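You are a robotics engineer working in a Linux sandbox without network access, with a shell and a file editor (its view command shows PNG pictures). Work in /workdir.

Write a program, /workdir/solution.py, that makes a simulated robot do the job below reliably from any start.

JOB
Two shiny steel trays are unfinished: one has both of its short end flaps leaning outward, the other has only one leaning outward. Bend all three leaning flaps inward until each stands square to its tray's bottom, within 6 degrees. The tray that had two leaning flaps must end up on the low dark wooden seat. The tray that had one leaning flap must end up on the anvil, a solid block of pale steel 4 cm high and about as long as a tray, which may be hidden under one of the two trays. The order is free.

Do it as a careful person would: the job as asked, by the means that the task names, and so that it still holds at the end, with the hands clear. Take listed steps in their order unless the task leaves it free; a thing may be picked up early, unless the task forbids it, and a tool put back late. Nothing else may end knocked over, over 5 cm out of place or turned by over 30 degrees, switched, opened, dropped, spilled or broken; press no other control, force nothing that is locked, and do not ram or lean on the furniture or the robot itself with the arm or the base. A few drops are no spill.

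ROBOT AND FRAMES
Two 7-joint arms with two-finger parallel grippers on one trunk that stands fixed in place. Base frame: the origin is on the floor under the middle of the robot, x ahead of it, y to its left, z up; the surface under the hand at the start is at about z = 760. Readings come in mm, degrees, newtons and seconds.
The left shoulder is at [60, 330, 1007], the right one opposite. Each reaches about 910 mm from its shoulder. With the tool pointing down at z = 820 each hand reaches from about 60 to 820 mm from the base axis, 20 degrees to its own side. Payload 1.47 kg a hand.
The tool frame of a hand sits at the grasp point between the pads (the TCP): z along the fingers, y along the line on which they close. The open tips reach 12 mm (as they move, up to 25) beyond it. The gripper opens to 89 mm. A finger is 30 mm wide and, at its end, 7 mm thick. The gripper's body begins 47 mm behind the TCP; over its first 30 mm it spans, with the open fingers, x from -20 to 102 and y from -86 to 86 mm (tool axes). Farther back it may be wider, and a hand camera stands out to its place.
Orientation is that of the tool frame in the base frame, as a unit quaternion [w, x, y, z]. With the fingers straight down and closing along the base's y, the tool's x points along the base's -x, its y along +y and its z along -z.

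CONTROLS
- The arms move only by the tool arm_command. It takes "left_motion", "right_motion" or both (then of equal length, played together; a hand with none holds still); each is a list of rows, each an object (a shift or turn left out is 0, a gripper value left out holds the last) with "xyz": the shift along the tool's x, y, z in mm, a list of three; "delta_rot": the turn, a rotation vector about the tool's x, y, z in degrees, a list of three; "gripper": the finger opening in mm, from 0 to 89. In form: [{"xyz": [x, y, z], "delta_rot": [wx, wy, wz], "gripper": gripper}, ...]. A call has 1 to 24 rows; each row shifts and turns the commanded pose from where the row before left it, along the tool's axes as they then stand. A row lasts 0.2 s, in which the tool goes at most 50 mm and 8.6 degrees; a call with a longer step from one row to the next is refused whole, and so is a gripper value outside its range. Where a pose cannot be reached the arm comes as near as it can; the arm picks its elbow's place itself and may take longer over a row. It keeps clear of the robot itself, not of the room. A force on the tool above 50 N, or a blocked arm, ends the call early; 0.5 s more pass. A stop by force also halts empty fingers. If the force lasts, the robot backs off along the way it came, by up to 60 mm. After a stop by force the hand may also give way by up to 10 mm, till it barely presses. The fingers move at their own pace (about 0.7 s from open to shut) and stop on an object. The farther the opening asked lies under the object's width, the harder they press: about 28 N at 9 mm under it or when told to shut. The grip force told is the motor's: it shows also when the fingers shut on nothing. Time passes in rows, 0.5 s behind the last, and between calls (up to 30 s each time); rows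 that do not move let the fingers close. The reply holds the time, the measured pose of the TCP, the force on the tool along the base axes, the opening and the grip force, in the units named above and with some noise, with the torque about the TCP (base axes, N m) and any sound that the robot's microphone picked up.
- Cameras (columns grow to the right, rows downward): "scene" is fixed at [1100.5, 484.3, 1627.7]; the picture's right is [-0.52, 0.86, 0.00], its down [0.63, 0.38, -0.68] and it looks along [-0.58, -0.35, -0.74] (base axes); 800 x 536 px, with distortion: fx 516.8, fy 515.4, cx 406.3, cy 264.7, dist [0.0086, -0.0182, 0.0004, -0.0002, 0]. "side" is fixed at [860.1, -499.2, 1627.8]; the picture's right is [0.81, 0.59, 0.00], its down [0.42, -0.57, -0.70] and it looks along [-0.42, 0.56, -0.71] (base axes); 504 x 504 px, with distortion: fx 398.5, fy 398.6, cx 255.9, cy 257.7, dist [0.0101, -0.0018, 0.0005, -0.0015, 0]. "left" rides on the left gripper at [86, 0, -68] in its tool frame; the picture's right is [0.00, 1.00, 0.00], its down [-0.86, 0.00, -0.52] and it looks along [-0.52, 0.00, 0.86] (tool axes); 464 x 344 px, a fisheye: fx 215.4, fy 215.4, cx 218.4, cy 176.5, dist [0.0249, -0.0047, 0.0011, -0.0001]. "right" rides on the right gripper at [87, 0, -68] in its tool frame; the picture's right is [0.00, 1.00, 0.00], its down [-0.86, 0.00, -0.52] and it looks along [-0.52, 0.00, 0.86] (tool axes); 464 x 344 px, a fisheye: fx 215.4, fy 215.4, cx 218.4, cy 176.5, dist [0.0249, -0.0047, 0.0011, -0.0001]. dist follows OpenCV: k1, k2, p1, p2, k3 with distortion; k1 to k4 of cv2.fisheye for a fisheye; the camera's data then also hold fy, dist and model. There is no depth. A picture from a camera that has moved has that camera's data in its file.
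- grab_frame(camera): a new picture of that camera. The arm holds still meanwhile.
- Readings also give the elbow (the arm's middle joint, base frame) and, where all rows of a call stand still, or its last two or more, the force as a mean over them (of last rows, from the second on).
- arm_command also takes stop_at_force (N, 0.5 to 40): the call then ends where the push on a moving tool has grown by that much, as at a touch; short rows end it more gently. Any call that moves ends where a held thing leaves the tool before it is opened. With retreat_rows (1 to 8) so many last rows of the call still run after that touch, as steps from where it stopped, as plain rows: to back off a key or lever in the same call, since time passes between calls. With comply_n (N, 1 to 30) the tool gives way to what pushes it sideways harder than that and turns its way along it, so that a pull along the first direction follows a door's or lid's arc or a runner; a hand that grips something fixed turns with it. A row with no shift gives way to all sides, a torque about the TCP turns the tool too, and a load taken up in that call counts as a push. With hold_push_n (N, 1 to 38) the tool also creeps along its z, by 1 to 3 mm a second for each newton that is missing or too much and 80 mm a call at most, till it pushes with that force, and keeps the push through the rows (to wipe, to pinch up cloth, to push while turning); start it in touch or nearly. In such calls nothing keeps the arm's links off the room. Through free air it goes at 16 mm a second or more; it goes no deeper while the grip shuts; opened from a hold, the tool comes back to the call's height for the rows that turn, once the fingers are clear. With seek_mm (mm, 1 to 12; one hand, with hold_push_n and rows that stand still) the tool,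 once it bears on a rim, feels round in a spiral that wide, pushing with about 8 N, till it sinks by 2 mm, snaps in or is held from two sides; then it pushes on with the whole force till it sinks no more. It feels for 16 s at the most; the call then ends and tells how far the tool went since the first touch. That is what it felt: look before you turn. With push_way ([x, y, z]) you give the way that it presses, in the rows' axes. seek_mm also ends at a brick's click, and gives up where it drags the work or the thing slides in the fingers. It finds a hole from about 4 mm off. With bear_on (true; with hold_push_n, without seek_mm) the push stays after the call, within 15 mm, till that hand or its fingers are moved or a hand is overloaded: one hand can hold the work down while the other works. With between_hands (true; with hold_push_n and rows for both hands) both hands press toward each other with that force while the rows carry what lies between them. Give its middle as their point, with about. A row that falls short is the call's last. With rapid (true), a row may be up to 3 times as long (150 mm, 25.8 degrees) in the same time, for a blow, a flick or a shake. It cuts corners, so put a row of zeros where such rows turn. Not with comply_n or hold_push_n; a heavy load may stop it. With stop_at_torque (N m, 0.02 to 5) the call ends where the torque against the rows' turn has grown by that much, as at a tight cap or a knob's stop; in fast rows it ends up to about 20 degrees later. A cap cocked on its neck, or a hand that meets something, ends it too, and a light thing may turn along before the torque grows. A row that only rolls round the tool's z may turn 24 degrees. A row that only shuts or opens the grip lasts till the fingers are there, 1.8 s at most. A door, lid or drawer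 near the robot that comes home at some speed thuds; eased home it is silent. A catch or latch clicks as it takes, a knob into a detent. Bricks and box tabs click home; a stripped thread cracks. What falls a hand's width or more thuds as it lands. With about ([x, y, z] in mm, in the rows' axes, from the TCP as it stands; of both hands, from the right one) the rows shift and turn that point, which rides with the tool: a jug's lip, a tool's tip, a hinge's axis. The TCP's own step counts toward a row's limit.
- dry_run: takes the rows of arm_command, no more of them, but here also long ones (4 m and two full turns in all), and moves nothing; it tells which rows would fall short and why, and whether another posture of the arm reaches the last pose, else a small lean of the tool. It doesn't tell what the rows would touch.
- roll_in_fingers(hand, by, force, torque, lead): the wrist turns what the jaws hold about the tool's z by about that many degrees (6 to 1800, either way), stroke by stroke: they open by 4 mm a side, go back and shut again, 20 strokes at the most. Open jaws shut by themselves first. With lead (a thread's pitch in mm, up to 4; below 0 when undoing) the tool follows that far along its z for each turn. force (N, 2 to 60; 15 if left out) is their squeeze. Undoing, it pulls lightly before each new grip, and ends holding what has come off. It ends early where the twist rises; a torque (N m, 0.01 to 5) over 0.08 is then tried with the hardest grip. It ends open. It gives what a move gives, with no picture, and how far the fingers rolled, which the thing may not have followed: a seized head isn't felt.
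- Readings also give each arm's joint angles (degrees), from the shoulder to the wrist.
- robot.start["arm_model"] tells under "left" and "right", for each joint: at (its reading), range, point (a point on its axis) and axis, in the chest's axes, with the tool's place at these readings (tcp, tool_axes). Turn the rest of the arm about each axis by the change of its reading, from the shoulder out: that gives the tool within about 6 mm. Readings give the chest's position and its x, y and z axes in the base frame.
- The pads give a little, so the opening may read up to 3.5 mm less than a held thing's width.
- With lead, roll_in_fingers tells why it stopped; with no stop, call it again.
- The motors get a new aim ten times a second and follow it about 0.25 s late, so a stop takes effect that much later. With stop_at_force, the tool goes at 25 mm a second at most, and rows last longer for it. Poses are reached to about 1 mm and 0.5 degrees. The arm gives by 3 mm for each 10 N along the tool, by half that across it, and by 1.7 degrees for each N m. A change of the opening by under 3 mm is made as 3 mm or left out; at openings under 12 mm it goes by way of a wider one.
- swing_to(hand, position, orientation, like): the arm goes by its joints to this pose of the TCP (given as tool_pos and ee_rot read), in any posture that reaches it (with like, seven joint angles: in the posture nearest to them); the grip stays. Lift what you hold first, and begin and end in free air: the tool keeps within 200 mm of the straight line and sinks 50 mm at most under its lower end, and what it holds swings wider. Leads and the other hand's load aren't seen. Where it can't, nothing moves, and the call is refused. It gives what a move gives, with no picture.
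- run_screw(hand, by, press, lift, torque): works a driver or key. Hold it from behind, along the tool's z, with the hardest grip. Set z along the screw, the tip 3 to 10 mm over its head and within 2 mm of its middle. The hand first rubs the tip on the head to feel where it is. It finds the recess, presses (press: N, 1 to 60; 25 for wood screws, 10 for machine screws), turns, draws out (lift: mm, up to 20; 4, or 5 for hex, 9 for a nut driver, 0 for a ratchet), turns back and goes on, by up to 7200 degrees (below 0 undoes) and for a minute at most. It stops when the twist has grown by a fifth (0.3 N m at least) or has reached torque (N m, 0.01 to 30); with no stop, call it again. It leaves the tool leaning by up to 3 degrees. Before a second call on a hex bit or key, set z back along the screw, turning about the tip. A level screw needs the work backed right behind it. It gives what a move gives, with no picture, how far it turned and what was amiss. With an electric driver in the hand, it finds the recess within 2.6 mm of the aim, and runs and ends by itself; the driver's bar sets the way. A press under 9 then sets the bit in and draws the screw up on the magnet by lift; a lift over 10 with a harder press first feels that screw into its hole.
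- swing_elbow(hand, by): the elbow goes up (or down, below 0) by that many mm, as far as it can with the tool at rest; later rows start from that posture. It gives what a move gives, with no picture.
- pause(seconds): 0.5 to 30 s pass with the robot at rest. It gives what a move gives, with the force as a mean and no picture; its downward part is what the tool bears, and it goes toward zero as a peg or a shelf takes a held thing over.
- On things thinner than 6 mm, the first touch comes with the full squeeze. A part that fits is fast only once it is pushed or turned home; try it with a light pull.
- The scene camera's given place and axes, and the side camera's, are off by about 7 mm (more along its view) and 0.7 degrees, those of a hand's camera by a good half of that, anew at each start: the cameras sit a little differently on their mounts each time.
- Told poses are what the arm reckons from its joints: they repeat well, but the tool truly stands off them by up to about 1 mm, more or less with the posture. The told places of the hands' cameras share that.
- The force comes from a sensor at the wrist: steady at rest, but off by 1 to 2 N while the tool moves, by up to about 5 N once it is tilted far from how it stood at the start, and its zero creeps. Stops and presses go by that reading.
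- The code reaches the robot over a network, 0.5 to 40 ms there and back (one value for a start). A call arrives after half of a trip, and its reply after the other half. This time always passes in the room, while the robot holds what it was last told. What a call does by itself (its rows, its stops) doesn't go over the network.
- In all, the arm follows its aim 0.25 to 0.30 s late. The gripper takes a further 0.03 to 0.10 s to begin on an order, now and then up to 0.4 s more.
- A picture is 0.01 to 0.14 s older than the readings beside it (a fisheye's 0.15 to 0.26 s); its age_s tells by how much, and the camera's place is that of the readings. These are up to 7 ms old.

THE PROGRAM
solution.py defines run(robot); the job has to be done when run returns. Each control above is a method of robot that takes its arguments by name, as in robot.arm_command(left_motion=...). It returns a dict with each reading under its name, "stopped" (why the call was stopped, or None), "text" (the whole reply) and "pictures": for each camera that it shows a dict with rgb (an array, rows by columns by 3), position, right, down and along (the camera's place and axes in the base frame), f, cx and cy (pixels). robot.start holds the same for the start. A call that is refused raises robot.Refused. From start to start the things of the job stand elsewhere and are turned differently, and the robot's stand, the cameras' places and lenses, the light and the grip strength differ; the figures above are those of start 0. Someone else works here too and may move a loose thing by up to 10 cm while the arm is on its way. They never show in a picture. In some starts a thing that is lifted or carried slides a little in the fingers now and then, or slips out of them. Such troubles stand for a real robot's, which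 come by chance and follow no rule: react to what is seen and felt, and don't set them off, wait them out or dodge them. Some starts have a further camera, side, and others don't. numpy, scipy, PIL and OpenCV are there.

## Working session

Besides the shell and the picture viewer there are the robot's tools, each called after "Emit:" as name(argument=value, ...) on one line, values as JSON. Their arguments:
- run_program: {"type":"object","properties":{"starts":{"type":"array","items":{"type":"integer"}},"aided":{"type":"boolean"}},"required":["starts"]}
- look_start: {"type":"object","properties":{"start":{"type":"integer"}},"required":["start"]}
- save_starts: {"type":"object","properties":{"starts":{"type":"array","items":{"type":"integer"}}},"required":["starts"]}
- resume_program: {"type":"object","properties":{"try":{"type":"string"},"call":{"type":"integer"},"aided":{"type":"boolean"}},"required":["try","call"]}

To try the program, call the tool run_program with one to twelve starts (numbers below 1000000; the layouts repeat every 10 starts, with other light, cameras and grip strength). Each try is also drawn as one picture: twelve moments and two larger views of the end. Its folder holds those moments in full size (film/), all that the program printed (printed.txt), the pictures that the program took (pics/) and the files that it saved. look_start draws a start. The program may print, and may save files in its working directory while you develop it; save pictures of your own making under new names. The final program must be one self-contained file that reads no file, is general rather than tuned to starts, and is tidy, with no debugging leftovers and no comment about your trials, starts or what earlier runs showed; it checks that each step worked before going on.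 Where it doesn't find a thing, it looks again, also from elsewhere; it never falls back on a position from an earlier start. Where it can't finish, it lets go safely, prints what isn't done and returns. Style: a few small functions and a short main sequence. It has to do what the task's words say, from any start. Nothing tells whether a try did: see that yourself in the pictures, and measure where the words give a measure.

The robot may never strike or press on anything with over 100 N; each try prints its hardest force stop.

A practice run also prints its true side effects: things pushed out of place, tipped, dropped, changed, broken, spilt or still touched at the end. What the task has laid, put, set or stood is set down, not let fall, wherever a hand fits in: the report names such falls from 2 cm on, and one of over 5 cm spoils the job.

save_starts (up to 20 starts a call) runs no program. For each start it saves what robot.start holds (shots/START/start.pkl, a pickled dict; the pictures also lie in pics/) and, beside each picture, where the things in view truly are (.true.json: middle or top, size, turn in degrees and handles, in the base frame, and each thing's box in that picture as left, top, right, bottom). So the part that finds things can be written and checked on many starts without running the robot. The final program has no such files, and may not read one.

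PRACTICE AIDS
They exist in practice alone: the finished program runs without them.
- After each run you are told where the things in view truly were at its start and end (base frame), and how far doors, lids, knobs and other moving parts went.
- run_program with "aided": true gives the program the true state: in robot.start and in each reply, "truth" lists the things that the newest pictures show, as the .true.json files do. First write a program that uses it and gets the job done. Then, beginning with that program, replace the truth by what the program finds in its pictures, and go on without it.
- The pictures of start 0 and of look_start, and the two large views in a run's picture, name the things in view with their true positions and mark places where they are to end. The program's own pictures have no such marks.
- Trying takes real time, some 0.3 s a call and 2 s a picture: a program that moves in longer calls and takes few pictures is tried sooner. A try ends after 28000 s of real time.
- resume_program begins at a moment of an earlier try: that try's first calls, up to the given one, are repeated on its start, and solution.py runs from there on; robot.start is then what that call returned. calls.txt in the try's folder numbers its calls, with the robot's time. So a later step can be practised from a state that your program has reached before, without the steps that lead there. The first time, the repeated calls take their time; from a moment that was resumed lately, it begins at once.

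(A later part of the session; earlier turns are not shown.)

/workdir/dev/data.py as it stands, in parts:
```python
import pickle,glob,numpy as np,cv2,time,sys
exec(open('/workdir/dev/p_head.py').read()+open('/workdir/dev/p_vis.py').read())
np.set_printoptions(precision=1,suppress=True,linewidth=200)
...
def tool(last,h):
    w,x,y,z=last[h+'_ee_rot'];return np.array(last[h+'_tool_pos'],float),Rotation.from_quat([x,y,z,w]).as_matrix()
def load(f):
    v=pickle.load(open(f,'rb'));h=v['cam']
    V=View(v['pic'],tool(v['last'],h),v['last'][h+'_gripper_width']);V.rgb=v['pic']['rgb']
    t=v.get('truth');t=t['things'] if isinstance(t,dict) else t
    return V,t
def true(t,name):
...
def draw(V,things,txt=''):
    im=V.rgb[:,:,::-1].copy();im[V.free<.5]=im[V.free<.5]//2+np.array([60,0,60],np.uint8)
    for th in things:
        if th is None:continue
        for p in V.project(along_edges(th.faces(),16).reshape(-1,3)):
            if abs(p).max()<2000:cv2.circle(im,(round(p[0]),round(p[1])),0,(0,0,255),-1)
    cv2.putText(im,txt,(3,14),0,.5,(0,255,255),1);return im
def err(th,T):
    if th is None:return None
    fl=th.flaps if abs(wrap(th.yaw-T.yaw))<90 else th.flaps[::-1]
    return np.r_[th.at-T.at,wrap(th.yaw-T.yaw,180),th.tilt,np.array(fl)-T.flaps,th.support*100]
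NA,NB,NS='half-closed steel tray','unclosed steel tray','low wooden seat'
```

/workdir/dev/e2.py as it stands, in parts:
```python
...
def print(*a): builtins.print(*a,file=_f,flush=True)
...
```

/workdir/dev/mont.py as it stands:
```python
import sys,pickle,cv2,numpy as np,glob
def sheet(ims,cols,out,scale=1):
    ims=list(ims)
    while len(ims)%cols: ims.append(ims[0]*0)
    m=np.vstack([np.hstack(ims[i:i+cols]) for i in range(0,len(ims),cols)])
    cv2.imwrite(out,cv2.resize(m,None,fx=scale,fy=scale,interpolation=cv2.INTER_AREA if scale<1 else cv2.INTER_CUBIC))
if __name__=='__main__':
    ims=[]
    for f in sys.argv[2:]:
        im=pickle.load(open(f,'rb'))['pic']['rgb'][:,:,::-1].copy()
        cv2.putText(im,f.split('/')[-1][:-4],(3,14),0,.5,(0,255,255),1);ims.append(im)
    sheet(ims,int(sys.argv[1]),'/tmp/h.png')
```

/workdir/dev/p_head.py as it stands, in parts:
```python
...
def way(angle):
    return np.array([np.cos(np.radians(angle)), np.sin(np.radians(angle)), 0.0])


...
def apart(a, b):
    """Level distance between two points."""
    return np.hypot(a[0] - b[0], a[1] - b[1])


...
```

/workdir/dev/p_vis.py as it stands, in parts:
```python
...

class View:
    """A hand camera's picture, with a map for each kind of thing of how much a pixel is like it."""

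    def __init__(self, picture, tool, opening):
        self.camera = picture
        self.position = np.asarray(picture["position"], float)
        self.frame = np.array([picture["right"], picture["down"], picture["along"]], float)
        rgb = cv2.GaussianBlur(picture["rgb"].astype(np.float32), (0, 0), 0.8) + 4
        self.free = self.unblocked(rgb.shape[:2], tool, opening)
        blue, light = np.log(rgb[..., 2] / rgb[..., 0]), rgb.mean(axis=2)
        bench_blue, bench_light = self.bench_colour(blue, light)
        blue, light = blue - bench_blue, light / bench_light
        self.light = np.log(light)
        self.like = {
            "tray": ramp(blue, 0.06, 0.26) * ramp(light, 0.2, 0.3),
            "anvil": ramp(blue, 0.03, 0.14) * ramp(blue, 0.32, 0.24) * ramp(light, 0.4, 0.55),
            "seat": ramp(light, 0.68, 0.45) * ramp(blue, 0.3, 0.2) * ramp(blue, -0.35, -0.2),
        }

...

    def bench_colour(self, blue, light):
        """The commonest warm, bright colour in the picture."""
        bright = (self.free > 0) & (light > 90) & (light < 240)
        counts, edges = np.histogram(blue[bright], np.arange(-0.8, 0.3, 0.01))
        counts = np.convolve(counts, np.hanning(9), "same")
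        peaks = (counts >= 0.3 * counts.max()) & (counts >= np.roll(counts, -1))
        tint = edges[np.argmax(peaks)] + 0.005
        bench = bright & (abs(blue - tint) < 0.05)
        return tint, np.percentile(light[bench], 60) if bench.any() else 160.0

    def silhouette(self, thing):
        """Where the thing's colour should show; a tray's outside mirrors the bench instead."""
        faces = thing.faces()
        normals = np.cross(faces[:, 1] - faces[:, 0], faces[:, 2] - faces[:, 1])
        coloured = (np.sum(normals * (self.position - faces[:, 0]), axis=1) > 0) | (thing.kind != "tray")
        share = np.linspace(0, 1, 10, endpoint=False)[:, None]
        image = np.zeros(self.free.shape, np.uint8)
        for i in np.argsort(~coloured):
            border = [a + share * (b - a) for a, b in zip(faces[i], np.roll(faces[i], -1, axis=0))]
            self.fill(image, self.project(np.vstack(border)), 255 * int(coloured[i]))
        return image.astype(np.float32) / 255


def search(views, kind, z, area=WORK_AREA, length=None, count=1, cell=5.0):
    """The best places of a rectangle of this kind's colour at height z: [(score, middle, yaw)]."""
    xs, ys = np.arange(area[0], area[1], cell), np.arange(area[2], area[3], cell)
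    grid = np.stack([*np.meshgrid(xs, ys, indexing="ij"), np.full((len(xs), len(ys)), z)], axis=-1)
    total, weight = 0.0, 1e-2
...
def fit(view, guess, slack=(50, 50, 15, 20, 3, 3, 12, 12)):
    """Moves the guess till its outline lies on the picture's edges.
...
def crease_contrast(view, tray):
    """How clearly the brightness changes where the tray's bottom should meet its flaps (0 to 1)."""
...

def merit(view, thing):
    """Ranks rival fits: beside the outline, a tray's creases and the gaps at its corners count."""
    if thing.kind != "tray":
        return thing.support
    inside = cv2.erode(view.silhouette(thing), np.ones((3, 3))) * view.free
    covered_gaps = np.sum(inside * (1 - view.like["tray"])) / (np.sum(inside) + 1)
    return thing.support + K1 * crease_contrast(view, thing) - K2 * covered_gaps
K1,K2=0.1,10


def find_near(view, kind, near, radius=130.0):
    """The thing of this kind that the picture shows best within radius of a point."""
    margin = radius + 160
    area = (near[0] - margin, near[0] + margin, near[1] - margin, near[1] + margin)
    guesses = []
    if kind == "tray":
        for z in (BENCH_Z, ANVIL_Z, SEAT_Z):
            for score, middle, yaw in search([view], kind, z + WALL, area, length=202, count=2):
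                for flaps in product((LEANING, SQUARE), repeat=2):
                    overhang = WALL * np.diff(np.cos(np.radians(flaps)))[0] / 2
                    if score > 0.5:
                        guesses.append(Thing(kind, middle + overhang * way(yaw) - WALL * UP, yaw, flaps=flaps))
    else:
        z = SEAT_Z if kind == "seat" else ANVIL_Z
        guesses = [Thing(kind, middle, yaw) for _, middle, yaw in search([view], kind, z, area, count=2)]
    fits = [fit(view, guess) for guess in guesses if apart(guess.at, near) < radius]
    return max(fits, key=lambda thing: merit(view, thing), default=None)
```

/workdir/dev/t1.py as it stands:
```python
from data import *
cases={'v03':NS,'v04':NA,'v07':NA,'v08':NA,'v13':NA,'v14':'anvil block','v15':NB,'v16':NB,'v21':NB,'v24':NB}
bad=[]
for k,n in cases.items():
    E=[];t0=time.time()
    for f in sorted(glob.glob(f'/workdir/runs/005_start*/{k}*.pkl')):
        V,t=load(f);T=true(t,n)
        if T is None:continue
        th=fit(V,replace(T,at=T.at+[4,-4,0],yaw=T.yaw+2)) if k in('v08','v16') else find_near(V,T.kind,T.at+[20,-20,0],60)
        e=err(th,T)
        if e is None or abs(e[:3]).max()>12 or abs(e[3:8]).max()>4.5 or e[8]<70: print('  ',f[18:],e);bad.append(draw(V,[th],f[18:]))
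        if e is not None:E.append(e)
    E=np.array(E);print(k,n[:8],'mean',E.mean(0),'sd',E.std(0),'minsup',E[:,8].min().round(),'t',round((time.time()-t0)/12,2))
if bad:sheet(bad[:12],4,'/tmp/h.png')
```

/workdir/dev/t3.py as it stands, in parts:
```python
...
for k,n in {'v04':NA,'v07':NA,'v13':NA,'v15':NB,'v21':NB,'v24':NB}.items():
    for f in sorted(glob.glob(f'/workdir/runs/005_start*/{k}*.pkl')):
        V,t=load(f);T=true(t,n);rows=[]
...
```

```bash
cd /workdir && python - <<'E'
s=open('dev/p_vis.py').read()
a=s.index("def merit(view, thing):");b=s.index("def find_near")
s=s[:a]+'''def merit(view, thing):
    """Ranks rival fits: beside the outline, a tray's creases, size and open corners count."""
    if thing.kind != "tray":
        return thing.support
    inside = cv2.erode(view.silhouette(thing), np.ones((3, 3))) * view.free
    covered = np.sum(inside * view.like["tray"]) + 1
    gaps = np.sum(inside * (view.like["tray"] < 0.4)) / covered
    return thing.support + 0.15 * crease_contrast(view, thing) - 10 * gaps + 0.5 * np.log(covered)


'''+s[b:]
open('dev/p_vis.py','w').write(s)
E
cd dev && python t1.py; cat ../runs/005_start0/log.txt | cut -c1-260; ls ../runs/005_start0
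```

```text
v03 low wood mean [ 1.3  0.2 -3.5 -0.  -0.  -0.   0.   0.  98. ] sd [3.2 3.3 2.8 0.4 0.  0.  0.  0.  0.4] minsup 98.0 t 0.06
v04 half-clo mean [ 2.3 -0.9  1.  -0.2 -0.5 -1.5  1.1  2.2 96.2] sd [3.4 2.  3.3 0.4 0.3 0.6 1.1 0.9 2.6] minsup 91.0 t 0.29
v07 half-clo mean [ 2.4 -1.1  0.7 -0.3 -0.1 -1.2  0.2  0.9 98.6] sd [3.7 1.8 3.3 0.4 0.2 0.7 0.6 0.6 2. ] minsup 93.0 t 0.31
v08 half-clo mean [-0.2 -0.3  1.3 -0.7 -0.2 -0.4 -0.9  2.3 97. ] sd [2.4 3.6 3.3 0.5 0.4 0.7 0.9 1.  4.1] minsup 84.0 t 0.02
v13 half-clo mean [ 1.4  0.8  3.   0.  -0.1 -0.5 -0.2 -0.  99.7] sd [2.8 4.1 3.5 0.5 0.6 0.6 0.8 0.7 0.3] minsup 99.0 t 0.24
v14 anvil bl mean [ 0.8  3.1 -4.3 -0.1 -0.  -0.   0.   0.  93.1] sd [5.  3.5 2.8 0.3 0.  0.  0.  0.  3. ] minsup 85.0 t 0.05
v15 unclosed mean [ 2.   0.3 -0.9  0.1 -0.2 -0.4  0.1  1.2 97.6] sd [3.2 5.2 3.8 0.6 0.6 1.  1.1 1.3 2.2] minsup 92.0 t 0.22
   start7/v16_hover.pkl [-10.6  -0.    1.5   0.3   0.7  -2.8  11.2  -0.3  99.6]
v16 unclosed mean [-3.2  1.3 -1.1  0.2 -0.1 -0.2  0.3  0.3 99. ] sd [4.6 3.6 4.2 0.5 0.6 1.2 4.  1.1 1.2] minsup 97.0 t 0.02
v21 unclosed mean [ 0.6  2.7 -1.2 -0.4 -0.4 -0.8 -0.5  1.8 99. ] sd [5.3 3.7 4.3 0.3 0.4 1.  0.8 0.7 1.5] minsup 95.0 t 0.28
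v24 unclosed mean [ 2.5 -1.   0.6 -0.3 -0.2 -1.4  0.9  0.3 99.8] sd [4.  2.2 3.7 0.4 0.3 0.8 0.8 0.7 0.1] minsup 100.0 t 0.3
     flaps [62.0, 62.0, 62.0, 90.0] long [] [('h', [490.0, 100.0, 800.0], -90.0, 0), ('u', [378.0, -129.0, 760.0], -165.0, 0), ('l', [785.0, 311.0, 789.0], 153.0, 0)]
swing right [35.7, -1.7, -10.1, 93.6, -0.3, 87.9, 25.7] 4.1 None
swing left [2.6, 14.3, -3.3, 73.9, 1.0, 91.6, 79.5] 9.1 None
    survey flaps [62.0, 62.0, 62.0, 90.0] long [] [('h', [490.0, 100.0, 800.0], -90.0, 0), ('u', [378.0, -129.0, 760.0], -165.0, 0), ('l', [785.0, 311.0, 789.0], 153.0, 0)]
    survey flaps [62.0, 62.0, 62.0, 90.0] long [] [('h', [490.0, 100.0, 800.0], -90.0, 0), ('u', [378.0, -129.0, 760.0], -165.0, 0), ('l', [785.0, 311.0, 789.0], 153.0, 0)]
     flaps [62.0, 62.0, 62.0, 90.0] long [] [('h', [490.0, 100.0, 800.0], -90.0, 0), ('u', [378.0, -129.0, 760.0], -165.0, 0), ('l', [785.0, 311.0, 789.0], 153.0, 0)]
    seat flaps [62.0, 62.0, 62.0, 90.0] long [] [('h', [490.0, 100.0, 800.0], -90.0, 0), ('u', [378.0, -129.0, 760.0], -165.0, 0), ('l', [785.0, 311.0, 789.0], 153.0, 0)]
    look flaps [62.0, 62.0, 62.0, 90.0] long [] [('h', [490.0, 100.0, 800.0], -90.0, 0), ('u', [378.0, -129.0, 760.0], -165.0, 0), ('l', [785.0, 311.0, 789.0], 153.0, 0)]
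    presq flaps [62.0, 62.0, 62.0, 90.0] long [] [('h', [490.0, 100.0, 800.0], -90.0, 0), ('u', [378.0, -129.0, 760.0], -165.0, 0), ('l', [785.0, 311.0, 789.0], 153.0, 0)]
    presq flaps [62.0, 62.0, 62.0, 90.0] long [] [('h', [490.0, 100.0, 800.0], -90.0, 0), ('u', [378.0, -129.0, 760.0], -165.0, 0), ('l', [785.0, 311.0, 789.0], 153.0, 0)]
down t 23.3 l [490.5, 240.0, 834.8] F [0.2, -0.3, 0.2] T [0.04, 0.04, 0.0] w 54.9/0.1 r [489.6, -40.5, 834.7] F [-0.1, 0.0, 0.1] T [0.01, -0.03, 0.01] w 54.9/0.0
  sq [124.5 127.2] 251.7 [24.8 26.6] 4.4 5.8
  sq [115.6 116.5] 232.1 [22.8 20.9] 8.2 5.2
  sq [106.9 109. ] 215.9 [18.9 20.6] 3.8 6.2
  sq [105.9 106. ] 211.9 [21.1 22.4] 4.5 7.4
  sq [105.7 105.6] 211.29999999999998 [23.3 25.1] 5.2 8.4
  sq [105.5 105.6] 211.1 [25.4 25.4] 5.3 8.6
  sq [105.7 104.8] 210.5 [26.1 24.2] 3.1 5.7
     flaps [90.3, 89.5, 62.0, 90.0] long [] [('h', [495.0, 100.0, 800.0], -90.0, 0), ('u', [378.0, -129.0, 760.0], -165.0, 0), ('l', [785.0, 311.0, 789.0], 153.0, 0)]
     flaps [90.3, 89.6, 62.0] long [] [('h', [491.0, 101.0, 800.0], -90.0, 0), ('u', [378.0, -129.0, 760.0], -165.0, 0), ('l', [785.0, 311.0, 789.0], 153.0, 0)]
    look flaps [90.3, 89.6, 62.0, 90.0] long [] [('h', [491.0, 101.0, 800.0], -90.0, 0), ('u', [378.0, -129.0, 760.0], -165.0, 0), ('l', [785.0, 311.0, 789.0], 153.0, 0)]
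plan [436. 101. 830.] [760. 262. 848.] [8, np.float64(62.999999999999986), np.float64(605.4000754624582)]
    hover flaps [90.3, 89.6, 62.0, 90.0] long [] [('h', [491.0, 101.0, 800.0], -90.0, 0), ('u', [378.0, -129.0, 760.0], -165.0, 0), ('l', [785.0, 311.0, 789.0], 153.0, 0)]
at t 49.8 l [435.1, 101.3, 829.2] F [0.0, 0.2, 0.6] T [-0.02, -0.01, 0.0] w 45.2/0.1
    at flaps [90.3, 89.6, 62.0, 90.0] long [] [('h', [491.0, 101.0, 800.0], -90.0, 0), ('u', [378.0, -129.0, 760.0], -165.0, 0), ('l', [785.0, 311.0, 789.0], 153.0, 0)]
shut t 51.7 l [435.2, 101.3, 829.4] F [0.1, -0.1, 0.4] T [-0.12, -0.05, -0.04] w 0.8/23.9
lifted t 53.7 l [436.4, 101.3, 878.4] F [0.1, 0.1, -1.0] T [-0.01, 0.1, 0.0] w 0.8/23.5
    held flaps [90.3, 89.6, 62.0, 90.0] long [] [('h', [491.0, 100.0, 849.0], -90.0, 1), ('u', [378.0, -129.0, 760.0], -165.0, 0), ('l', [785.0, 311.0, 789.0], 153.0, 0)]
carried t 57.9 l [759.5, 263.0, 879.6] F [-0.1, -0.1, -1.2] T [-0.05, 0.02, 0.0] w 0.8/23.3
    held flaps [90.3, 89.6, 62.0, 90.0] long [] [('h', [785.0, 312.0, 851.0], -27.0, 1), ('u', [378.0, -129.0, 760.0], -165.0, 0), ('l', [785.0, 311.0, 789.0], 153.0, 0)]
  NOTE ["stopped in row 11 (left hand): the force on the tool changed by as much as was asked; the commanded pose now lies on the row's line, as far along as the tool got"]
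  STOP stopped in row 11 (left hand): the force on the tool changed by as much as was asked; the commanded pose now lies on the row's line, as far along as the tool got
set t 60.6 l [759.0, 262.0, 847.3] F [0.2, 0.0, 0.4] T [-0.06, -0.11, -0.02] w 0.8/24.1
     flaps [90.3, 89.6, 62.0, 90.0] long [] [('h', [785.0, 311.0, 819.0], -27.0, 0), ('u', [378.0, -129.0, 760.0], -165.0, 0), ('l', [785.0, 311.0, 789.0], 153.0, 0)]
    left flaps [90.3, 89.6, 62.0, 90.0] long [] [('h', [785.0, 311.0, 818.0], -27.0, 0), ('u', [378.0, -129.0, 760.0], -165.0, 0), ('l', [785.0, 311.0, 789.0], 153.0, 0)]
    placed flaps [90.3, 89.6, 62.0, 90.0] long [] [('h', [785.0, 311.0, 818.0], -27.0, 0), ('u', [378.0, -129.0, 760.0], -165.0, 0), ('l', [785.0, 311.0, 789.0], 153.0, 0)]
    anvil flaps [90.3, 89.6, 62.0, 90.0] long [] [('h', [785.0, 311.0, 818.0], -27.0, 0), ('u', [378.0, -129.0, 760.0], -165.0, 0), ('l', [785.0, 311.0, 789.0], 153.0, 0)]
     flaps [90.3, 89.6, 62.0, 90.0] long [] [('h', [785.0, 311.0, 818.0], -27.0, 0), ('u', [378.0, -129.0, 760.0], -165.0, 0), ('l', [785.0, 311.0, 789.0], 153.0, 0)]
    look flaps [90.3, 89.6, 62.0, 90.0] long [] [('h', [785.0, 311.0, 818.0], -27.0, 0), ('u', [378.0, -129.0, 760.0], -165.0, 0), ('l', [785.0, 311.0, 789.0], 153.0, 0)]
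plan [363.8 -75.9 790. ] [435. 100. 830.] [0, np.float64(74.99999999999997), np.float64(504.5569409933826)]
    hover flaps [90.3, 89.6, 62.0, 90.0] long [] [('h', [785.0, 311.0, 818.0], -27.0, 0), ('u', [378.0, -129.0, 760.0], -165.0, 0), ('l', [785.0, 311.0, 789.0], 153.0, 0)]
at t 82.1 r [363.7, -75.9, 790.0] F [0.0, -0.3, -0.1] T [0.04, -0.01, 0.0] w 45.2/0.1
    at flaps [90.3, 89.6, 62.0, 90.0] long [] [('h', [785.0, 311.0, 818.0], -27.0, 0), ('u', [378.0, -129.0, 760.0], -165.0, 0), ('l', [785.0, 311.0, 789.0], 153.0, 0)]
shut t 83.9 r [363.6, -76.0, 789.8] F [-0.2, -0.6, 0.9] T [-0.03, 0.18, 0.04] w 0.8/23.8
lifted t 86.0 r [364.0, -75.8, 860.0] F [0.0, -0.2, -1.6] T [0.12, 0.0, 0.01] w 0.8/24.3
    held flaps [90.3, 89.6, 62.0, 90.0] long [] [('h', [785.0, 311.0, 818.0], -27.0, 0), ('u', [378.0, -129.0, 830.0], -165.0, 0), ('l', [785.0, 311.0, 789.0], 153.0, 0)]
carried t 89.8 r [435.1, 99.8, 859.5] F [0.0, -0.2, -1.3] T [0.04, 0.07, -0.01] w 0.8/23.9
    held flaps [90.3, 89.6, 62.0, 90.0] long [] [('h', [785.0, 311.0, 818.0], -27.0, 0), ('u', [491.0, 99.0, 831.0], -90.0, 0), ('l', [785.0, 311.0, 789.0], 153.0, 0)]
  NOTE ["stopped in row 10 (right hand): the force on the tool changed by as much as was asked; the commanded pose now lies on the row's line, as far along as the tool got"]
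  STOP stopped in row 10 (right hand): the force on the tool changed by as much as was asked; the commanded pose now lies on the row's line, as far along as the tool got
set t 92.4 r [435.2, 100.0, 829.5] F [-0.1, 0.2, -0.2] T [0.06, -0.02, 0.03] w 0.8/23.2
     flaps [90.3, 89.6, 62.0, 90.0] long [] [('h', [785.0, 311.0, 818.0], -27.0, 0), ('u', [491.0, 99.0, 801.0], -90.0, 0), ('l', [785.0, 311.0, 789.0], 153.0, 0)]
    left flaps [90.3, 89.6, 62.0, 90.0] long [] [('h', [785.0, 311.0, 818.0], -27.0, 0), ('u', [491.0, 99.0, 800.0], -90.0, 0), ('l', [785.0, 311.0, 789.0], 153.0, 0)]
    placed flaps [90.3, 89.6, 62.0, 90.0] long [] [('h', [785.0, 311.0, 818.0], -27.0, 0), ('u', [491.0, 99.0, 800.0], -90.0, 0), ('l', [785.0, 311.0, 789.0], 153.0, 0)]
    presq flaps [90.3, 89.6, 62.0, 90.0] long [] [('h', [785.0, 311.0, 818.0], -27.0, 0), ('u', [491.0, 99.0, 800.0], -90.0, 0), ('l', [785.0, 311.0, 789.0], 153.0, 0)]
    presq flaps [90.3, 89.6, 62.0, 90.0] long [] [('h', [785.0, 311.0, 818.0], -27.0, 0), ('u', [491.0, 99.0, 800.0], -90.0, 0), ('l', [785.0, 311.0, 789.0], 153.0, 0)]
down t 106.3 l [490.4, 240.2, 835.7] F [0.1, 0.2, 0.0] T [-0.03, 0.01, 0.01] w 54.9/0.1 r [490.3, -41.1, 835.3] F [0.1, -0.1, 0.1] T [0.01, 0.0, 0.0] w 54.9/0.1
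  sq [116.  116.7] 232.7 [10.5 10. ] 1.5 2.3
  sq [115.8 116.8] 232.60000000000002 [22.5 21.4] 1.9 6.1
  sq [110.9 110.4] 221.3 [25.5 22.3] 1.1 7.2
  sq [105.7 105.5] 211.2 [25.8 24. ] 2.3 8.3
  sq [105.6 105.3] 210.89999999999998 [28.  25.4] 2.8 9.0
  sq [105.5 105.2] 210.7 [30.8 26.5] 5.0 8.8
  sq [105.4 105.2] 210.60000000000002 [31.6 27.9] 3.4 9.5
     flaps [90.3, 89.6, 89.7, 90.4] long [] [('h', [785.0, 311.0, 818.0], -27.0, 0), ('u', [494.0, 101.0, 800.0], -89.0, 0), ('l', [785.0, 311.0, 789.0], 153.0, 0)]
    final flaps [90.3, 89.6, 89.7, 90.5] long [] [('h', [785.0, 311.0, 818.0], -27.0, 0), ('u', [492.0, 99.0, 800.0], -90.0, 0), ('l', [785.0, 311.0, 789.0], 153.0, 0)]
calls.txt
film
film.png
log.txt
pics
printed.txt
solution.py
v01_survey.pkl
v02_survey.pkl
v03_seat.pkl
v04_look.pkl
v05_presq.pkl
v06_presq.pkl
v07_look.pkl
v08_hover.pkl
v09_at.pkl
v10_held.pkl
v11_held.pkl
v12_left.pkl
v13_placed.pkl
v14_anvil.pkl
v15_look.pkl
v16_hover.pkl
v17_at.pkl
v18_held.pkl
v19_held.pkl
v20_left.pkl
v21_placed.pkl
v22_presq.pkl
v23_presq.pkl
v24_final.pkl
```

```bash
cd /workdir/dev && python mont.py 6 ../runs/005_start3/v*.pkl && python -c "
import cv2;im=cv2.imread('/tmp/h.png');cv2.imwrite('/tmp/h2.png',cv2.resize(im,None,fx=.7,fy=.7,interpolation=cv2.INTER_AREA))"
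```

```text
(no output)
```

View /tmp/h2.png

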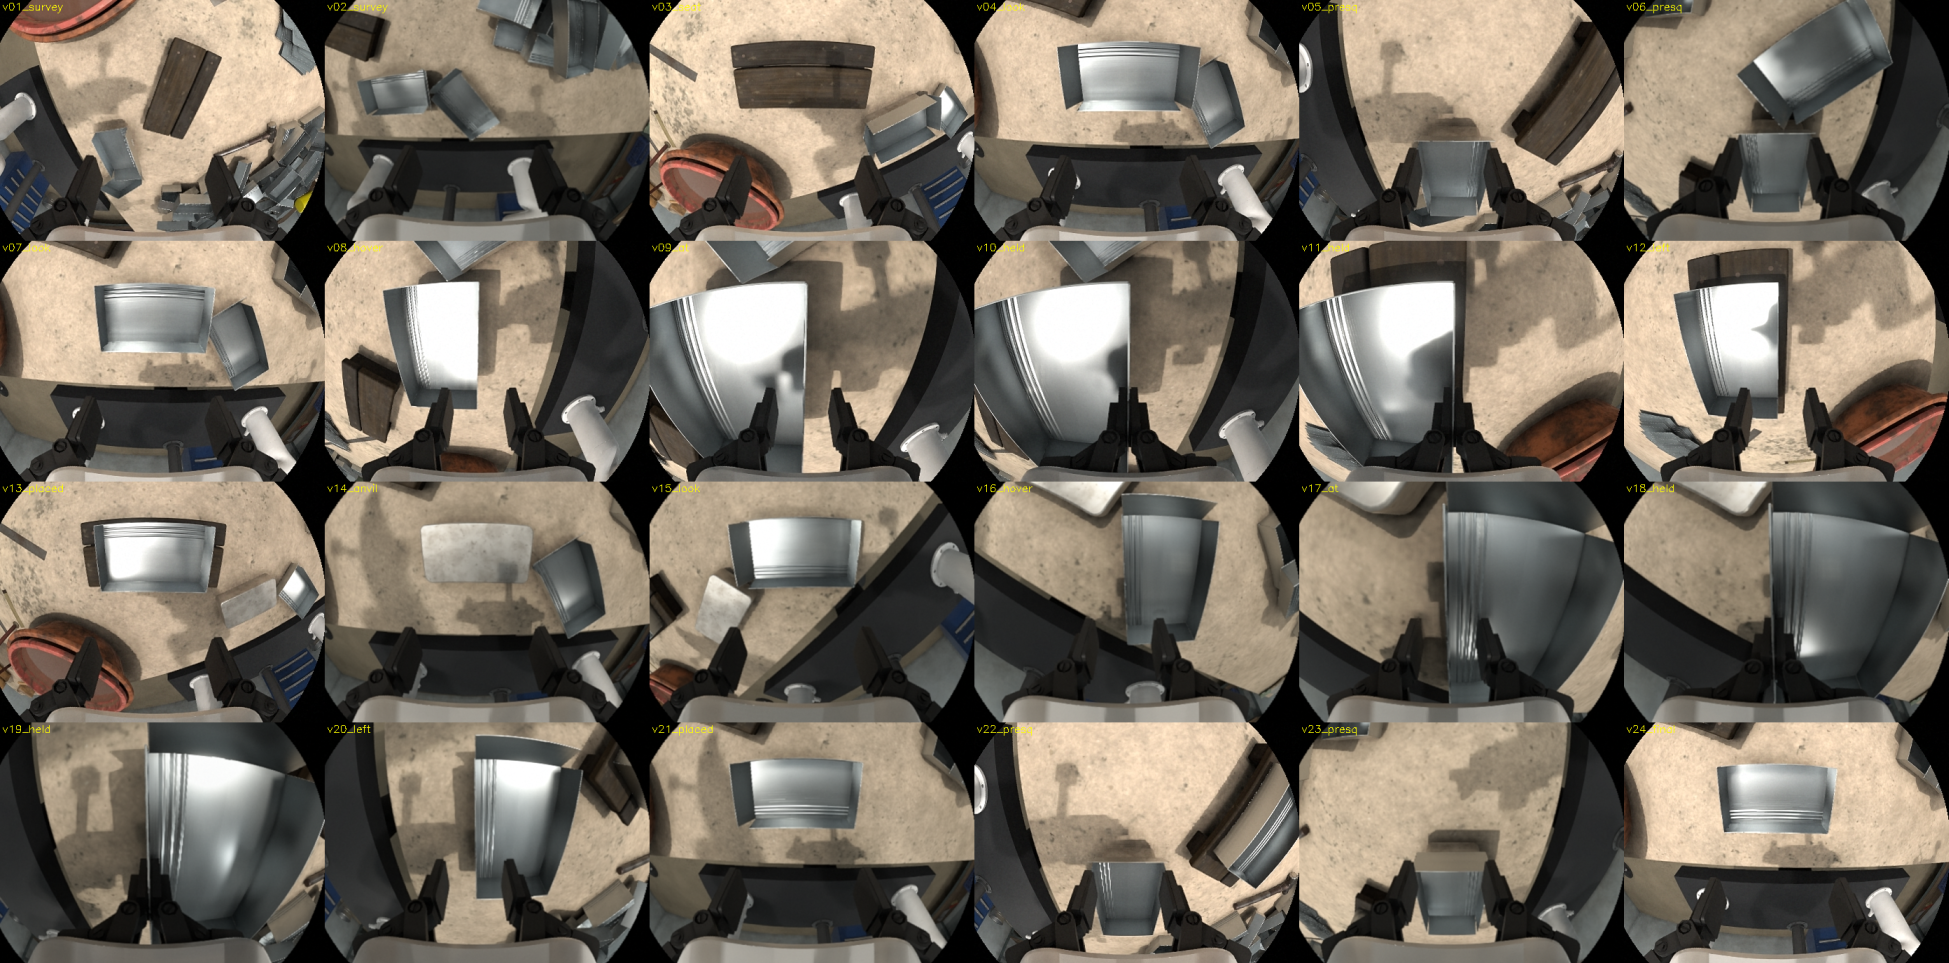

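View /workdir/start0/pics/000_scene.png

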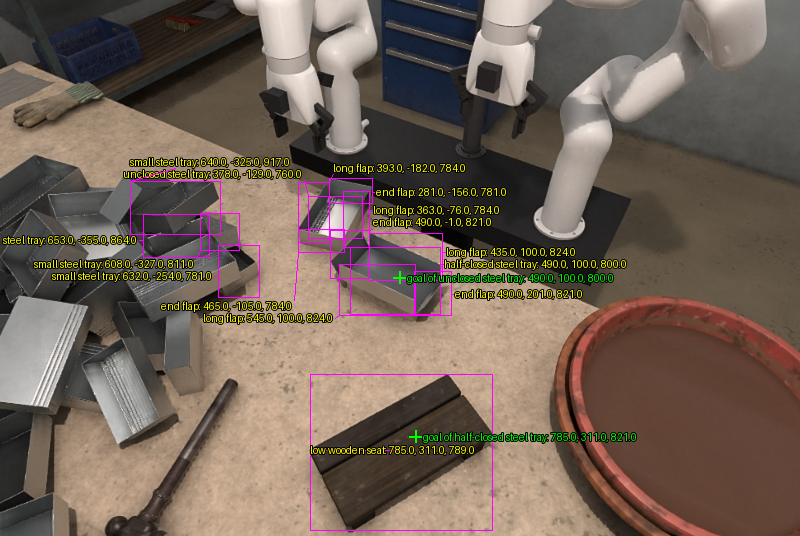

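```bash
cd /workdir && python - <<'E'
s=open('dev/p_vis.py').read()
s=s.replace('''    def __init__(self, picture, tool, opening):
''','''    def __init__(self, picture, tool, opening, tint=None):
''')
s=s.replace('''        bench_blue, bench_light = self.bench_colour(blue, light)
        blue, light = blue - bench_blue, light / bench_light
''','''        bright = (self.free > 0) & (light > 90) & (light < 240)
        self.tint = bench_tint(blue[bright]) if tint is None else tint
        blue -= self.tint
        bench = bright & (abs(blue) < 0.05)
        light /= np.percentile(light[bench], 60) if bench.any() else 160.0
''')
a=s.index("    def bench_colour(");b=s.index("    def silhouette(")
s=s[:a]+s[b:]
s=s.replace('''class View:''','''def bench_tint(blueness):
    """The warmest of the common colours."""
    counts, edges = np.histogram(blueness, np.arange(-0.8, 0.3, 0.01))
    counts = np.convolve(counts, np.hanning(9), "same")
    peaks = (counts >= 0.3 * counts.max()) & (counts >= np.roll(counts, -1))
    return float(edges[np.argmax(peaks)]) + 0.005


class View:''')
s=s.replace('''        return image.astype(np.float32) / 255


def search(''','''        return image.astype(np.float32) / 255

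    def ignore(self, tray):
        self.free = self.free * (1 - cv2.dilate(self.silhouette(tray), np.ones((11, 11))))


def search(''')
open('dev/p_vis.py','w').write(s)
s=open('dev/data.py').read()
s=s.replace('''def load(f):
    v=pickle.load(open(f,'rb'));h=v['cam']
    V=View(v['pic'],tool(v['last'],h),v['last'][h+'_gripper_width']);V.rgb=v['pic']['rgb']
''','''import os
TINT={}
def load(f):
    v=pickle.load(open(f,'rb'));h=v['cam'];d=os.path.dirname(f)
    if (d,h) not in TINT:
        for g in sorted(glob.glob(d+'/v*.pkl')):
            w=pickle.load(open(g,'rb'))
            if w['cam']==h:TINT[d,h]=View(w['pic'],tool(w['last'],h),w['last'][h+'_gripper_width']).tint;break
    V=View(v['pic'],tool(v['last'],h),v['last'][h+'_gripper_width'],TINT[d,h]);V.rgb=v['pic']['rgb']
''')
open('dev/data.py','w').write(s)
E
cat > dev/t5.py <<'E'
from data import *
cases={'v05':NA,'v06':NA,'v22':NB,'v23':NB,'v08':NA,'v16':NB,'v09':NA,'v17':NB,'v10':NA,'v11':NA,'v18':NB,'v19':NB}
bad=[]
rng=np.random.default_rng(0)
for k,n in cases.items():
    E=[];M=[]
    for f in sorted(glob.glob(f'/workdir/runs/005_start*/{k}*.pkl')):
        V,t=load(f);T=true(t,n)
        sl=(15,15,6,3,10,10,2,2) if int(k[1:]) in(10,11,18,19) else (20,20,4,5,1,1,2,2)
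        th=fit(V,T,sl);e=err(th,T);E.append(e)
        if abs(e[:3]).max()>13 or abs(e[3:8]).max()>4.5 or e[8]<65: print('  ',f[18:],e);bad.append(draw(V,[th],f[18:]))
        for a in range(0,360,45):
            G=replace(T,at=T.at+30*way(a));th=fit(V,G,sl)
            M.append(th.support if apart(th.at,G.at)<12 else 0)
    E=np.array(E);print(k,n[:8],'mean',E.mean(0),'sd',E.std(0),'minsup',E[:,8].min().round(),'moved sup',np.percentile(M,[90,100]).round(2)*100)
if bad:sheet(bad[:12],4,'/tmp/h.png')
E
cd dev && python t5.py
```

```text
   start0/v05_presq.pkl [0. 0. 0. 0. 0. 0. 0. 0. 0.]
   start1/v05_presq.pkl [0. 0. 0. 0. 0. 0. 0. 0. 0.]
   start10/v05_presq.pkl [0. 0. 0. 0. 0. 0. 0. 0. 0.]
   start11/v05_presq.pkl [0. 0. 0. 0. 0. 0. 0. 0. 0.]
   start12/v05_presq.pkl [0. 0. 0. 0. 0. 0. 0. 0. 0.]
   start2/v05_presq.pkl [0. 0. 0. 0. 0. 0. 0. 0. 0.]
   start3/v05_presq.pkl [0. 0. 0. 0. 0. 0. 0. 0. 0.]
   start4/v05_presq.pkl [0. 0. 0. 0. 0. 0. 0. 0. 0.]
   start5/v05_presq.pkl [0. 0. 0. 0. 0. 0. 0. 0. 0.]
   start6/v05_presq.pkl [0. 0. 0. 0. 0. 0. 0. 0. 0.]
   start7/v05_presq.pkl [0. 0. 0. 0. 0. 0. 0. 0. 0.]
   start9/v05_presq.pkl [0. 0. 0. 0. 0. 0. 0. 0. 0.]
v05 half-clo mean [0. 0. 0. 0. 0. 0. 0. 0. 0.] sd [0. 0. 0. 0. 0. 0. 0. 0. 0.] minsup 0.0 moved sup [42. 77.]
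   start0/v06_presq.pkl [0. 0. 0. 0. 0. 0. 0. 0. 0.]
   start1/v06_presq.pkl [0. 0. 0. 0. 0. 0. 0. 0. 0.]
   start10/v06_presq.pkl [0. 0. 0. 0. 0. 0. 0. 0. 0.]
   start11/v06_presq.pkl [0. 0. 0. 0. 0. 0. 0. 0. 0.]
   start12/v06_presq.pkl [0. 0. 0. 0. 0. 0. 0. 0. 0.]
   start2/v06_presq.pkl [0. 0. 0. 0. 0. 0. 0. 0. 0.]
   start3/v06_presq.pkl [0. 0. 0. 0. 0. 0. 0. 0. 0.]
   start4/v06_presq.pkl [0. 0. 0. 0. 0. 0. 0. 0. 0.]
   start5/v06_presq.pkl [0. 0. 0. 0. 0. 0. 0. 0. 0.]
   start6/v06_presq.pkl [0. 0. 0. 0. 0. 0. 0. 0. 0.]
   start7/v06_presq.pkl [0. 0. 0. 0. 0. 0. 0. 0. 0.]
   start9/v06_presq.pkl [0. 0. 0. 0. 0. 0. 0. 0. 0.]
v06 half-clo mean [0. 0. 0. 0. 0. 0. 0. 0. 0.] sd [0. 0. 0. 0. 0. 0. 0. 0. 0.] minsup 0.0 moved sup [43. 69.]
   start0/v22_presq.pkl [0. 0. 0. 0. 0. 0. 0. 0. 0.]
   start1/v22_presq.pkl [0. 0. 0. 0. 0. 0. 0. 0. 0.]
   start10/v22_presq.pkl [0. 0. 0. 0. 0. 0. 0. 0. 0.]
   start11/v22_presq.pkl [0. 0. 0. 0. 0. 0. 0. 0. 0.]
   start12/v22_presq.pkl [0. 0. 0. 0. 0. 0. 0. 0. 0.]
   start2/v22_presq.pkl [0. 0. 0. 0. 0. 0. 0. 0. 0.]
   start3/v22_presq.pkl [0. 0. 0. 0. 0. 0. 0. 0. 0.]
   start4/v22_presq.pkl [0. 0. 0. 0. 0. 0. 0. 0. 0.]
   start5/v22_presq.pkl [0. 0. 0. 0. 0. 0. 0. 0. 0.]
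   start6/v22_presq.pkl [0. 0. 0. 0. 0. 0. 0. 0. 0.]
   start7/v22_presq.pkl [0. 0. 0. 0. 0. 0. 0. 0. 0.]
   start9/v22_presq.pkl [0. 0. 0. 0. 0. 0. 0. 0. 0.]
v22 unclosed mean [0. 0. 0. 0. 0. 0. 0. 0. 0.] sd [0. 0. 0. 0. 0. 0. 0. 0. 0.] minsup 0.0 moved sup [ 7. 64.]
   start0/v23_presq.pkl [0. 0. 0. 0. 0. 0. 0. 0. 0.]
   start1/v23_presq.pkl [0. 0. 0. 0. 0. 0. 0. 0. 0.]
   start10/v23_presq.pkl [0. 0. 0. 0. 0. 0. 0. 0. 0.]
   start11/v23_presq.pkl [0. 0. 0. 0. 0. 0. 0. 0. 0.]
   start12/v23_presq.pkl [0. 0. 0. 0. 0. 0. 0. 0. 0.]
   start2/v23_presq.pkl [0. 0. 0. 0. 0. 0. 0. 0. 0.]
   start3/v23_presq.pkl [0. 0. 0. 0. 0. 0. 0. 0. 0.]
   start4/v23_presq.pkl [0. 0. 0. 0. 0. 0. 0. 0. 0.]
   start5/v23_presq.pkl [0. 0. 0. 0. 0. 0. 0. 0. 0.]
   start6/v23_presq.pkl [0. 0. 0. 0. 0. 0. 0. 0. 0.]
   start7/v23_presq.pkl [0. 0. 0. 0. 0. 0. 0. 0. 0.]
   start9/v23_presq.pkl [0. 0. 0. 0. 0. 0. 0. 0. 0.]
v23 unclosed mean [0. 0. 0. 0. 0. 0. 0. 0. 0.] sd [0. 0. 0. 0. 0. 0. 0. 0. 0.] minsup 0.0 moved sup [27. 91.]
v08 half-clo mean [-0.  -1.   0.9 -0.6 -0.2 -0.2  0.2  0.5 96.3] sd [2.3 3.8 3.1 0.4 0.2 0.5 0.6 0.5 4.9] minsup 81.0 moved sup [59. 73.]
v16 unclosed mean [-3.1  1.4 -1.2  0.2 -0.  -0.1 -0.1  0.1 98.6] sd [4.5 3.7 3.9 0.5 0.4 0.8 0.3 0.6 1.4] minsup 96.0 moved sup [45. 84.]
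v09 half-clo mean [ 0.6 -0.9  1.3 -0.5  0.1  0.2  0.   0.  94.9] sd [2.5 2.5 3.  0.5 0.2 1.1 0.2 0.  4.9] minsup 82.0 moved sup [82. 94.]
v17 unclosed mean [-2.4  0.5 -0.9  0.  -0.   0.4 -0.   0.  97.4] sd [3.8 2.8 3.7 0.4 0.2 0.6 0.  0.6 2.7] minsup 92.0 moved sup [ 74. 100.]
   start7/v10_held.pkl [ 4.1 -3.3  0.8  0.8  0.1  0.1  0.   0.1 58.2]
v10 half-clo mean [ 0.2 -0.4  1.5 -0.   0.1 -0.3  0.   0.  92.3] sd [ 2.9  2.6  4.   0.6  0.9  1.7  0.1  0.  10.8] minsup 58.0 moved sup [74. 97.]
v11 half-clo mean [ 0.8 -1.3  1.8 -0.2  0.2 -1.   0.1  0.  91.8] sd [1.7 3.  3.1 0.8 1.2 2.  0.1 0.1 7.5] minsup 75.0 moved sup [51. 80.]
   start10/v18_held.pkl [-4.2  3.  -2.1  0.1 -1.  -4.8  0.   0.1 99.9]
   start12/v18_held.pkl [-6.1  2.1 -1.8  0.3 -1.4 -4.6  0.  -0.3 98.9]
   start4/v18_held.pkl [-1.3  5.5  1.5 -0.   5.5  4.1  0.  -0.3 93.5]
   start7/v18_held.pkl [-11.5  -3.1   5.4   0.2  -1.2  -7.5   0.    0.2  96.9]
v18 unclosed mean [-2.7  0.7  0.2 -0.  -0.5 -0.2 -0.  -0.  92.8] sd [4.3 3.2 3.5 0.2 2.2 3.4 0.  0.2 8. ] minsup 75.0 moved sup [55. 74.]
   start12/v19_held.pkl [-3.7  1.9 -2.3 -0.9 -0.9 -4.3  0.   0.  50.1]
   start7/v19_held.pkl [-11.2   0.1   4.5   0.2   0.7  -7.3   0.    0.9  99. ]
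v19 unclosed mean [-1.8  0.1 -0.7 -0.3  0.   0.4 -0.   0.2 92.9] sd [ 4.1  3.5  4.1  0.3  0.6  3.2  0.   0.3 13.2] minsup 50.0 moved sup [62. 88.]
```

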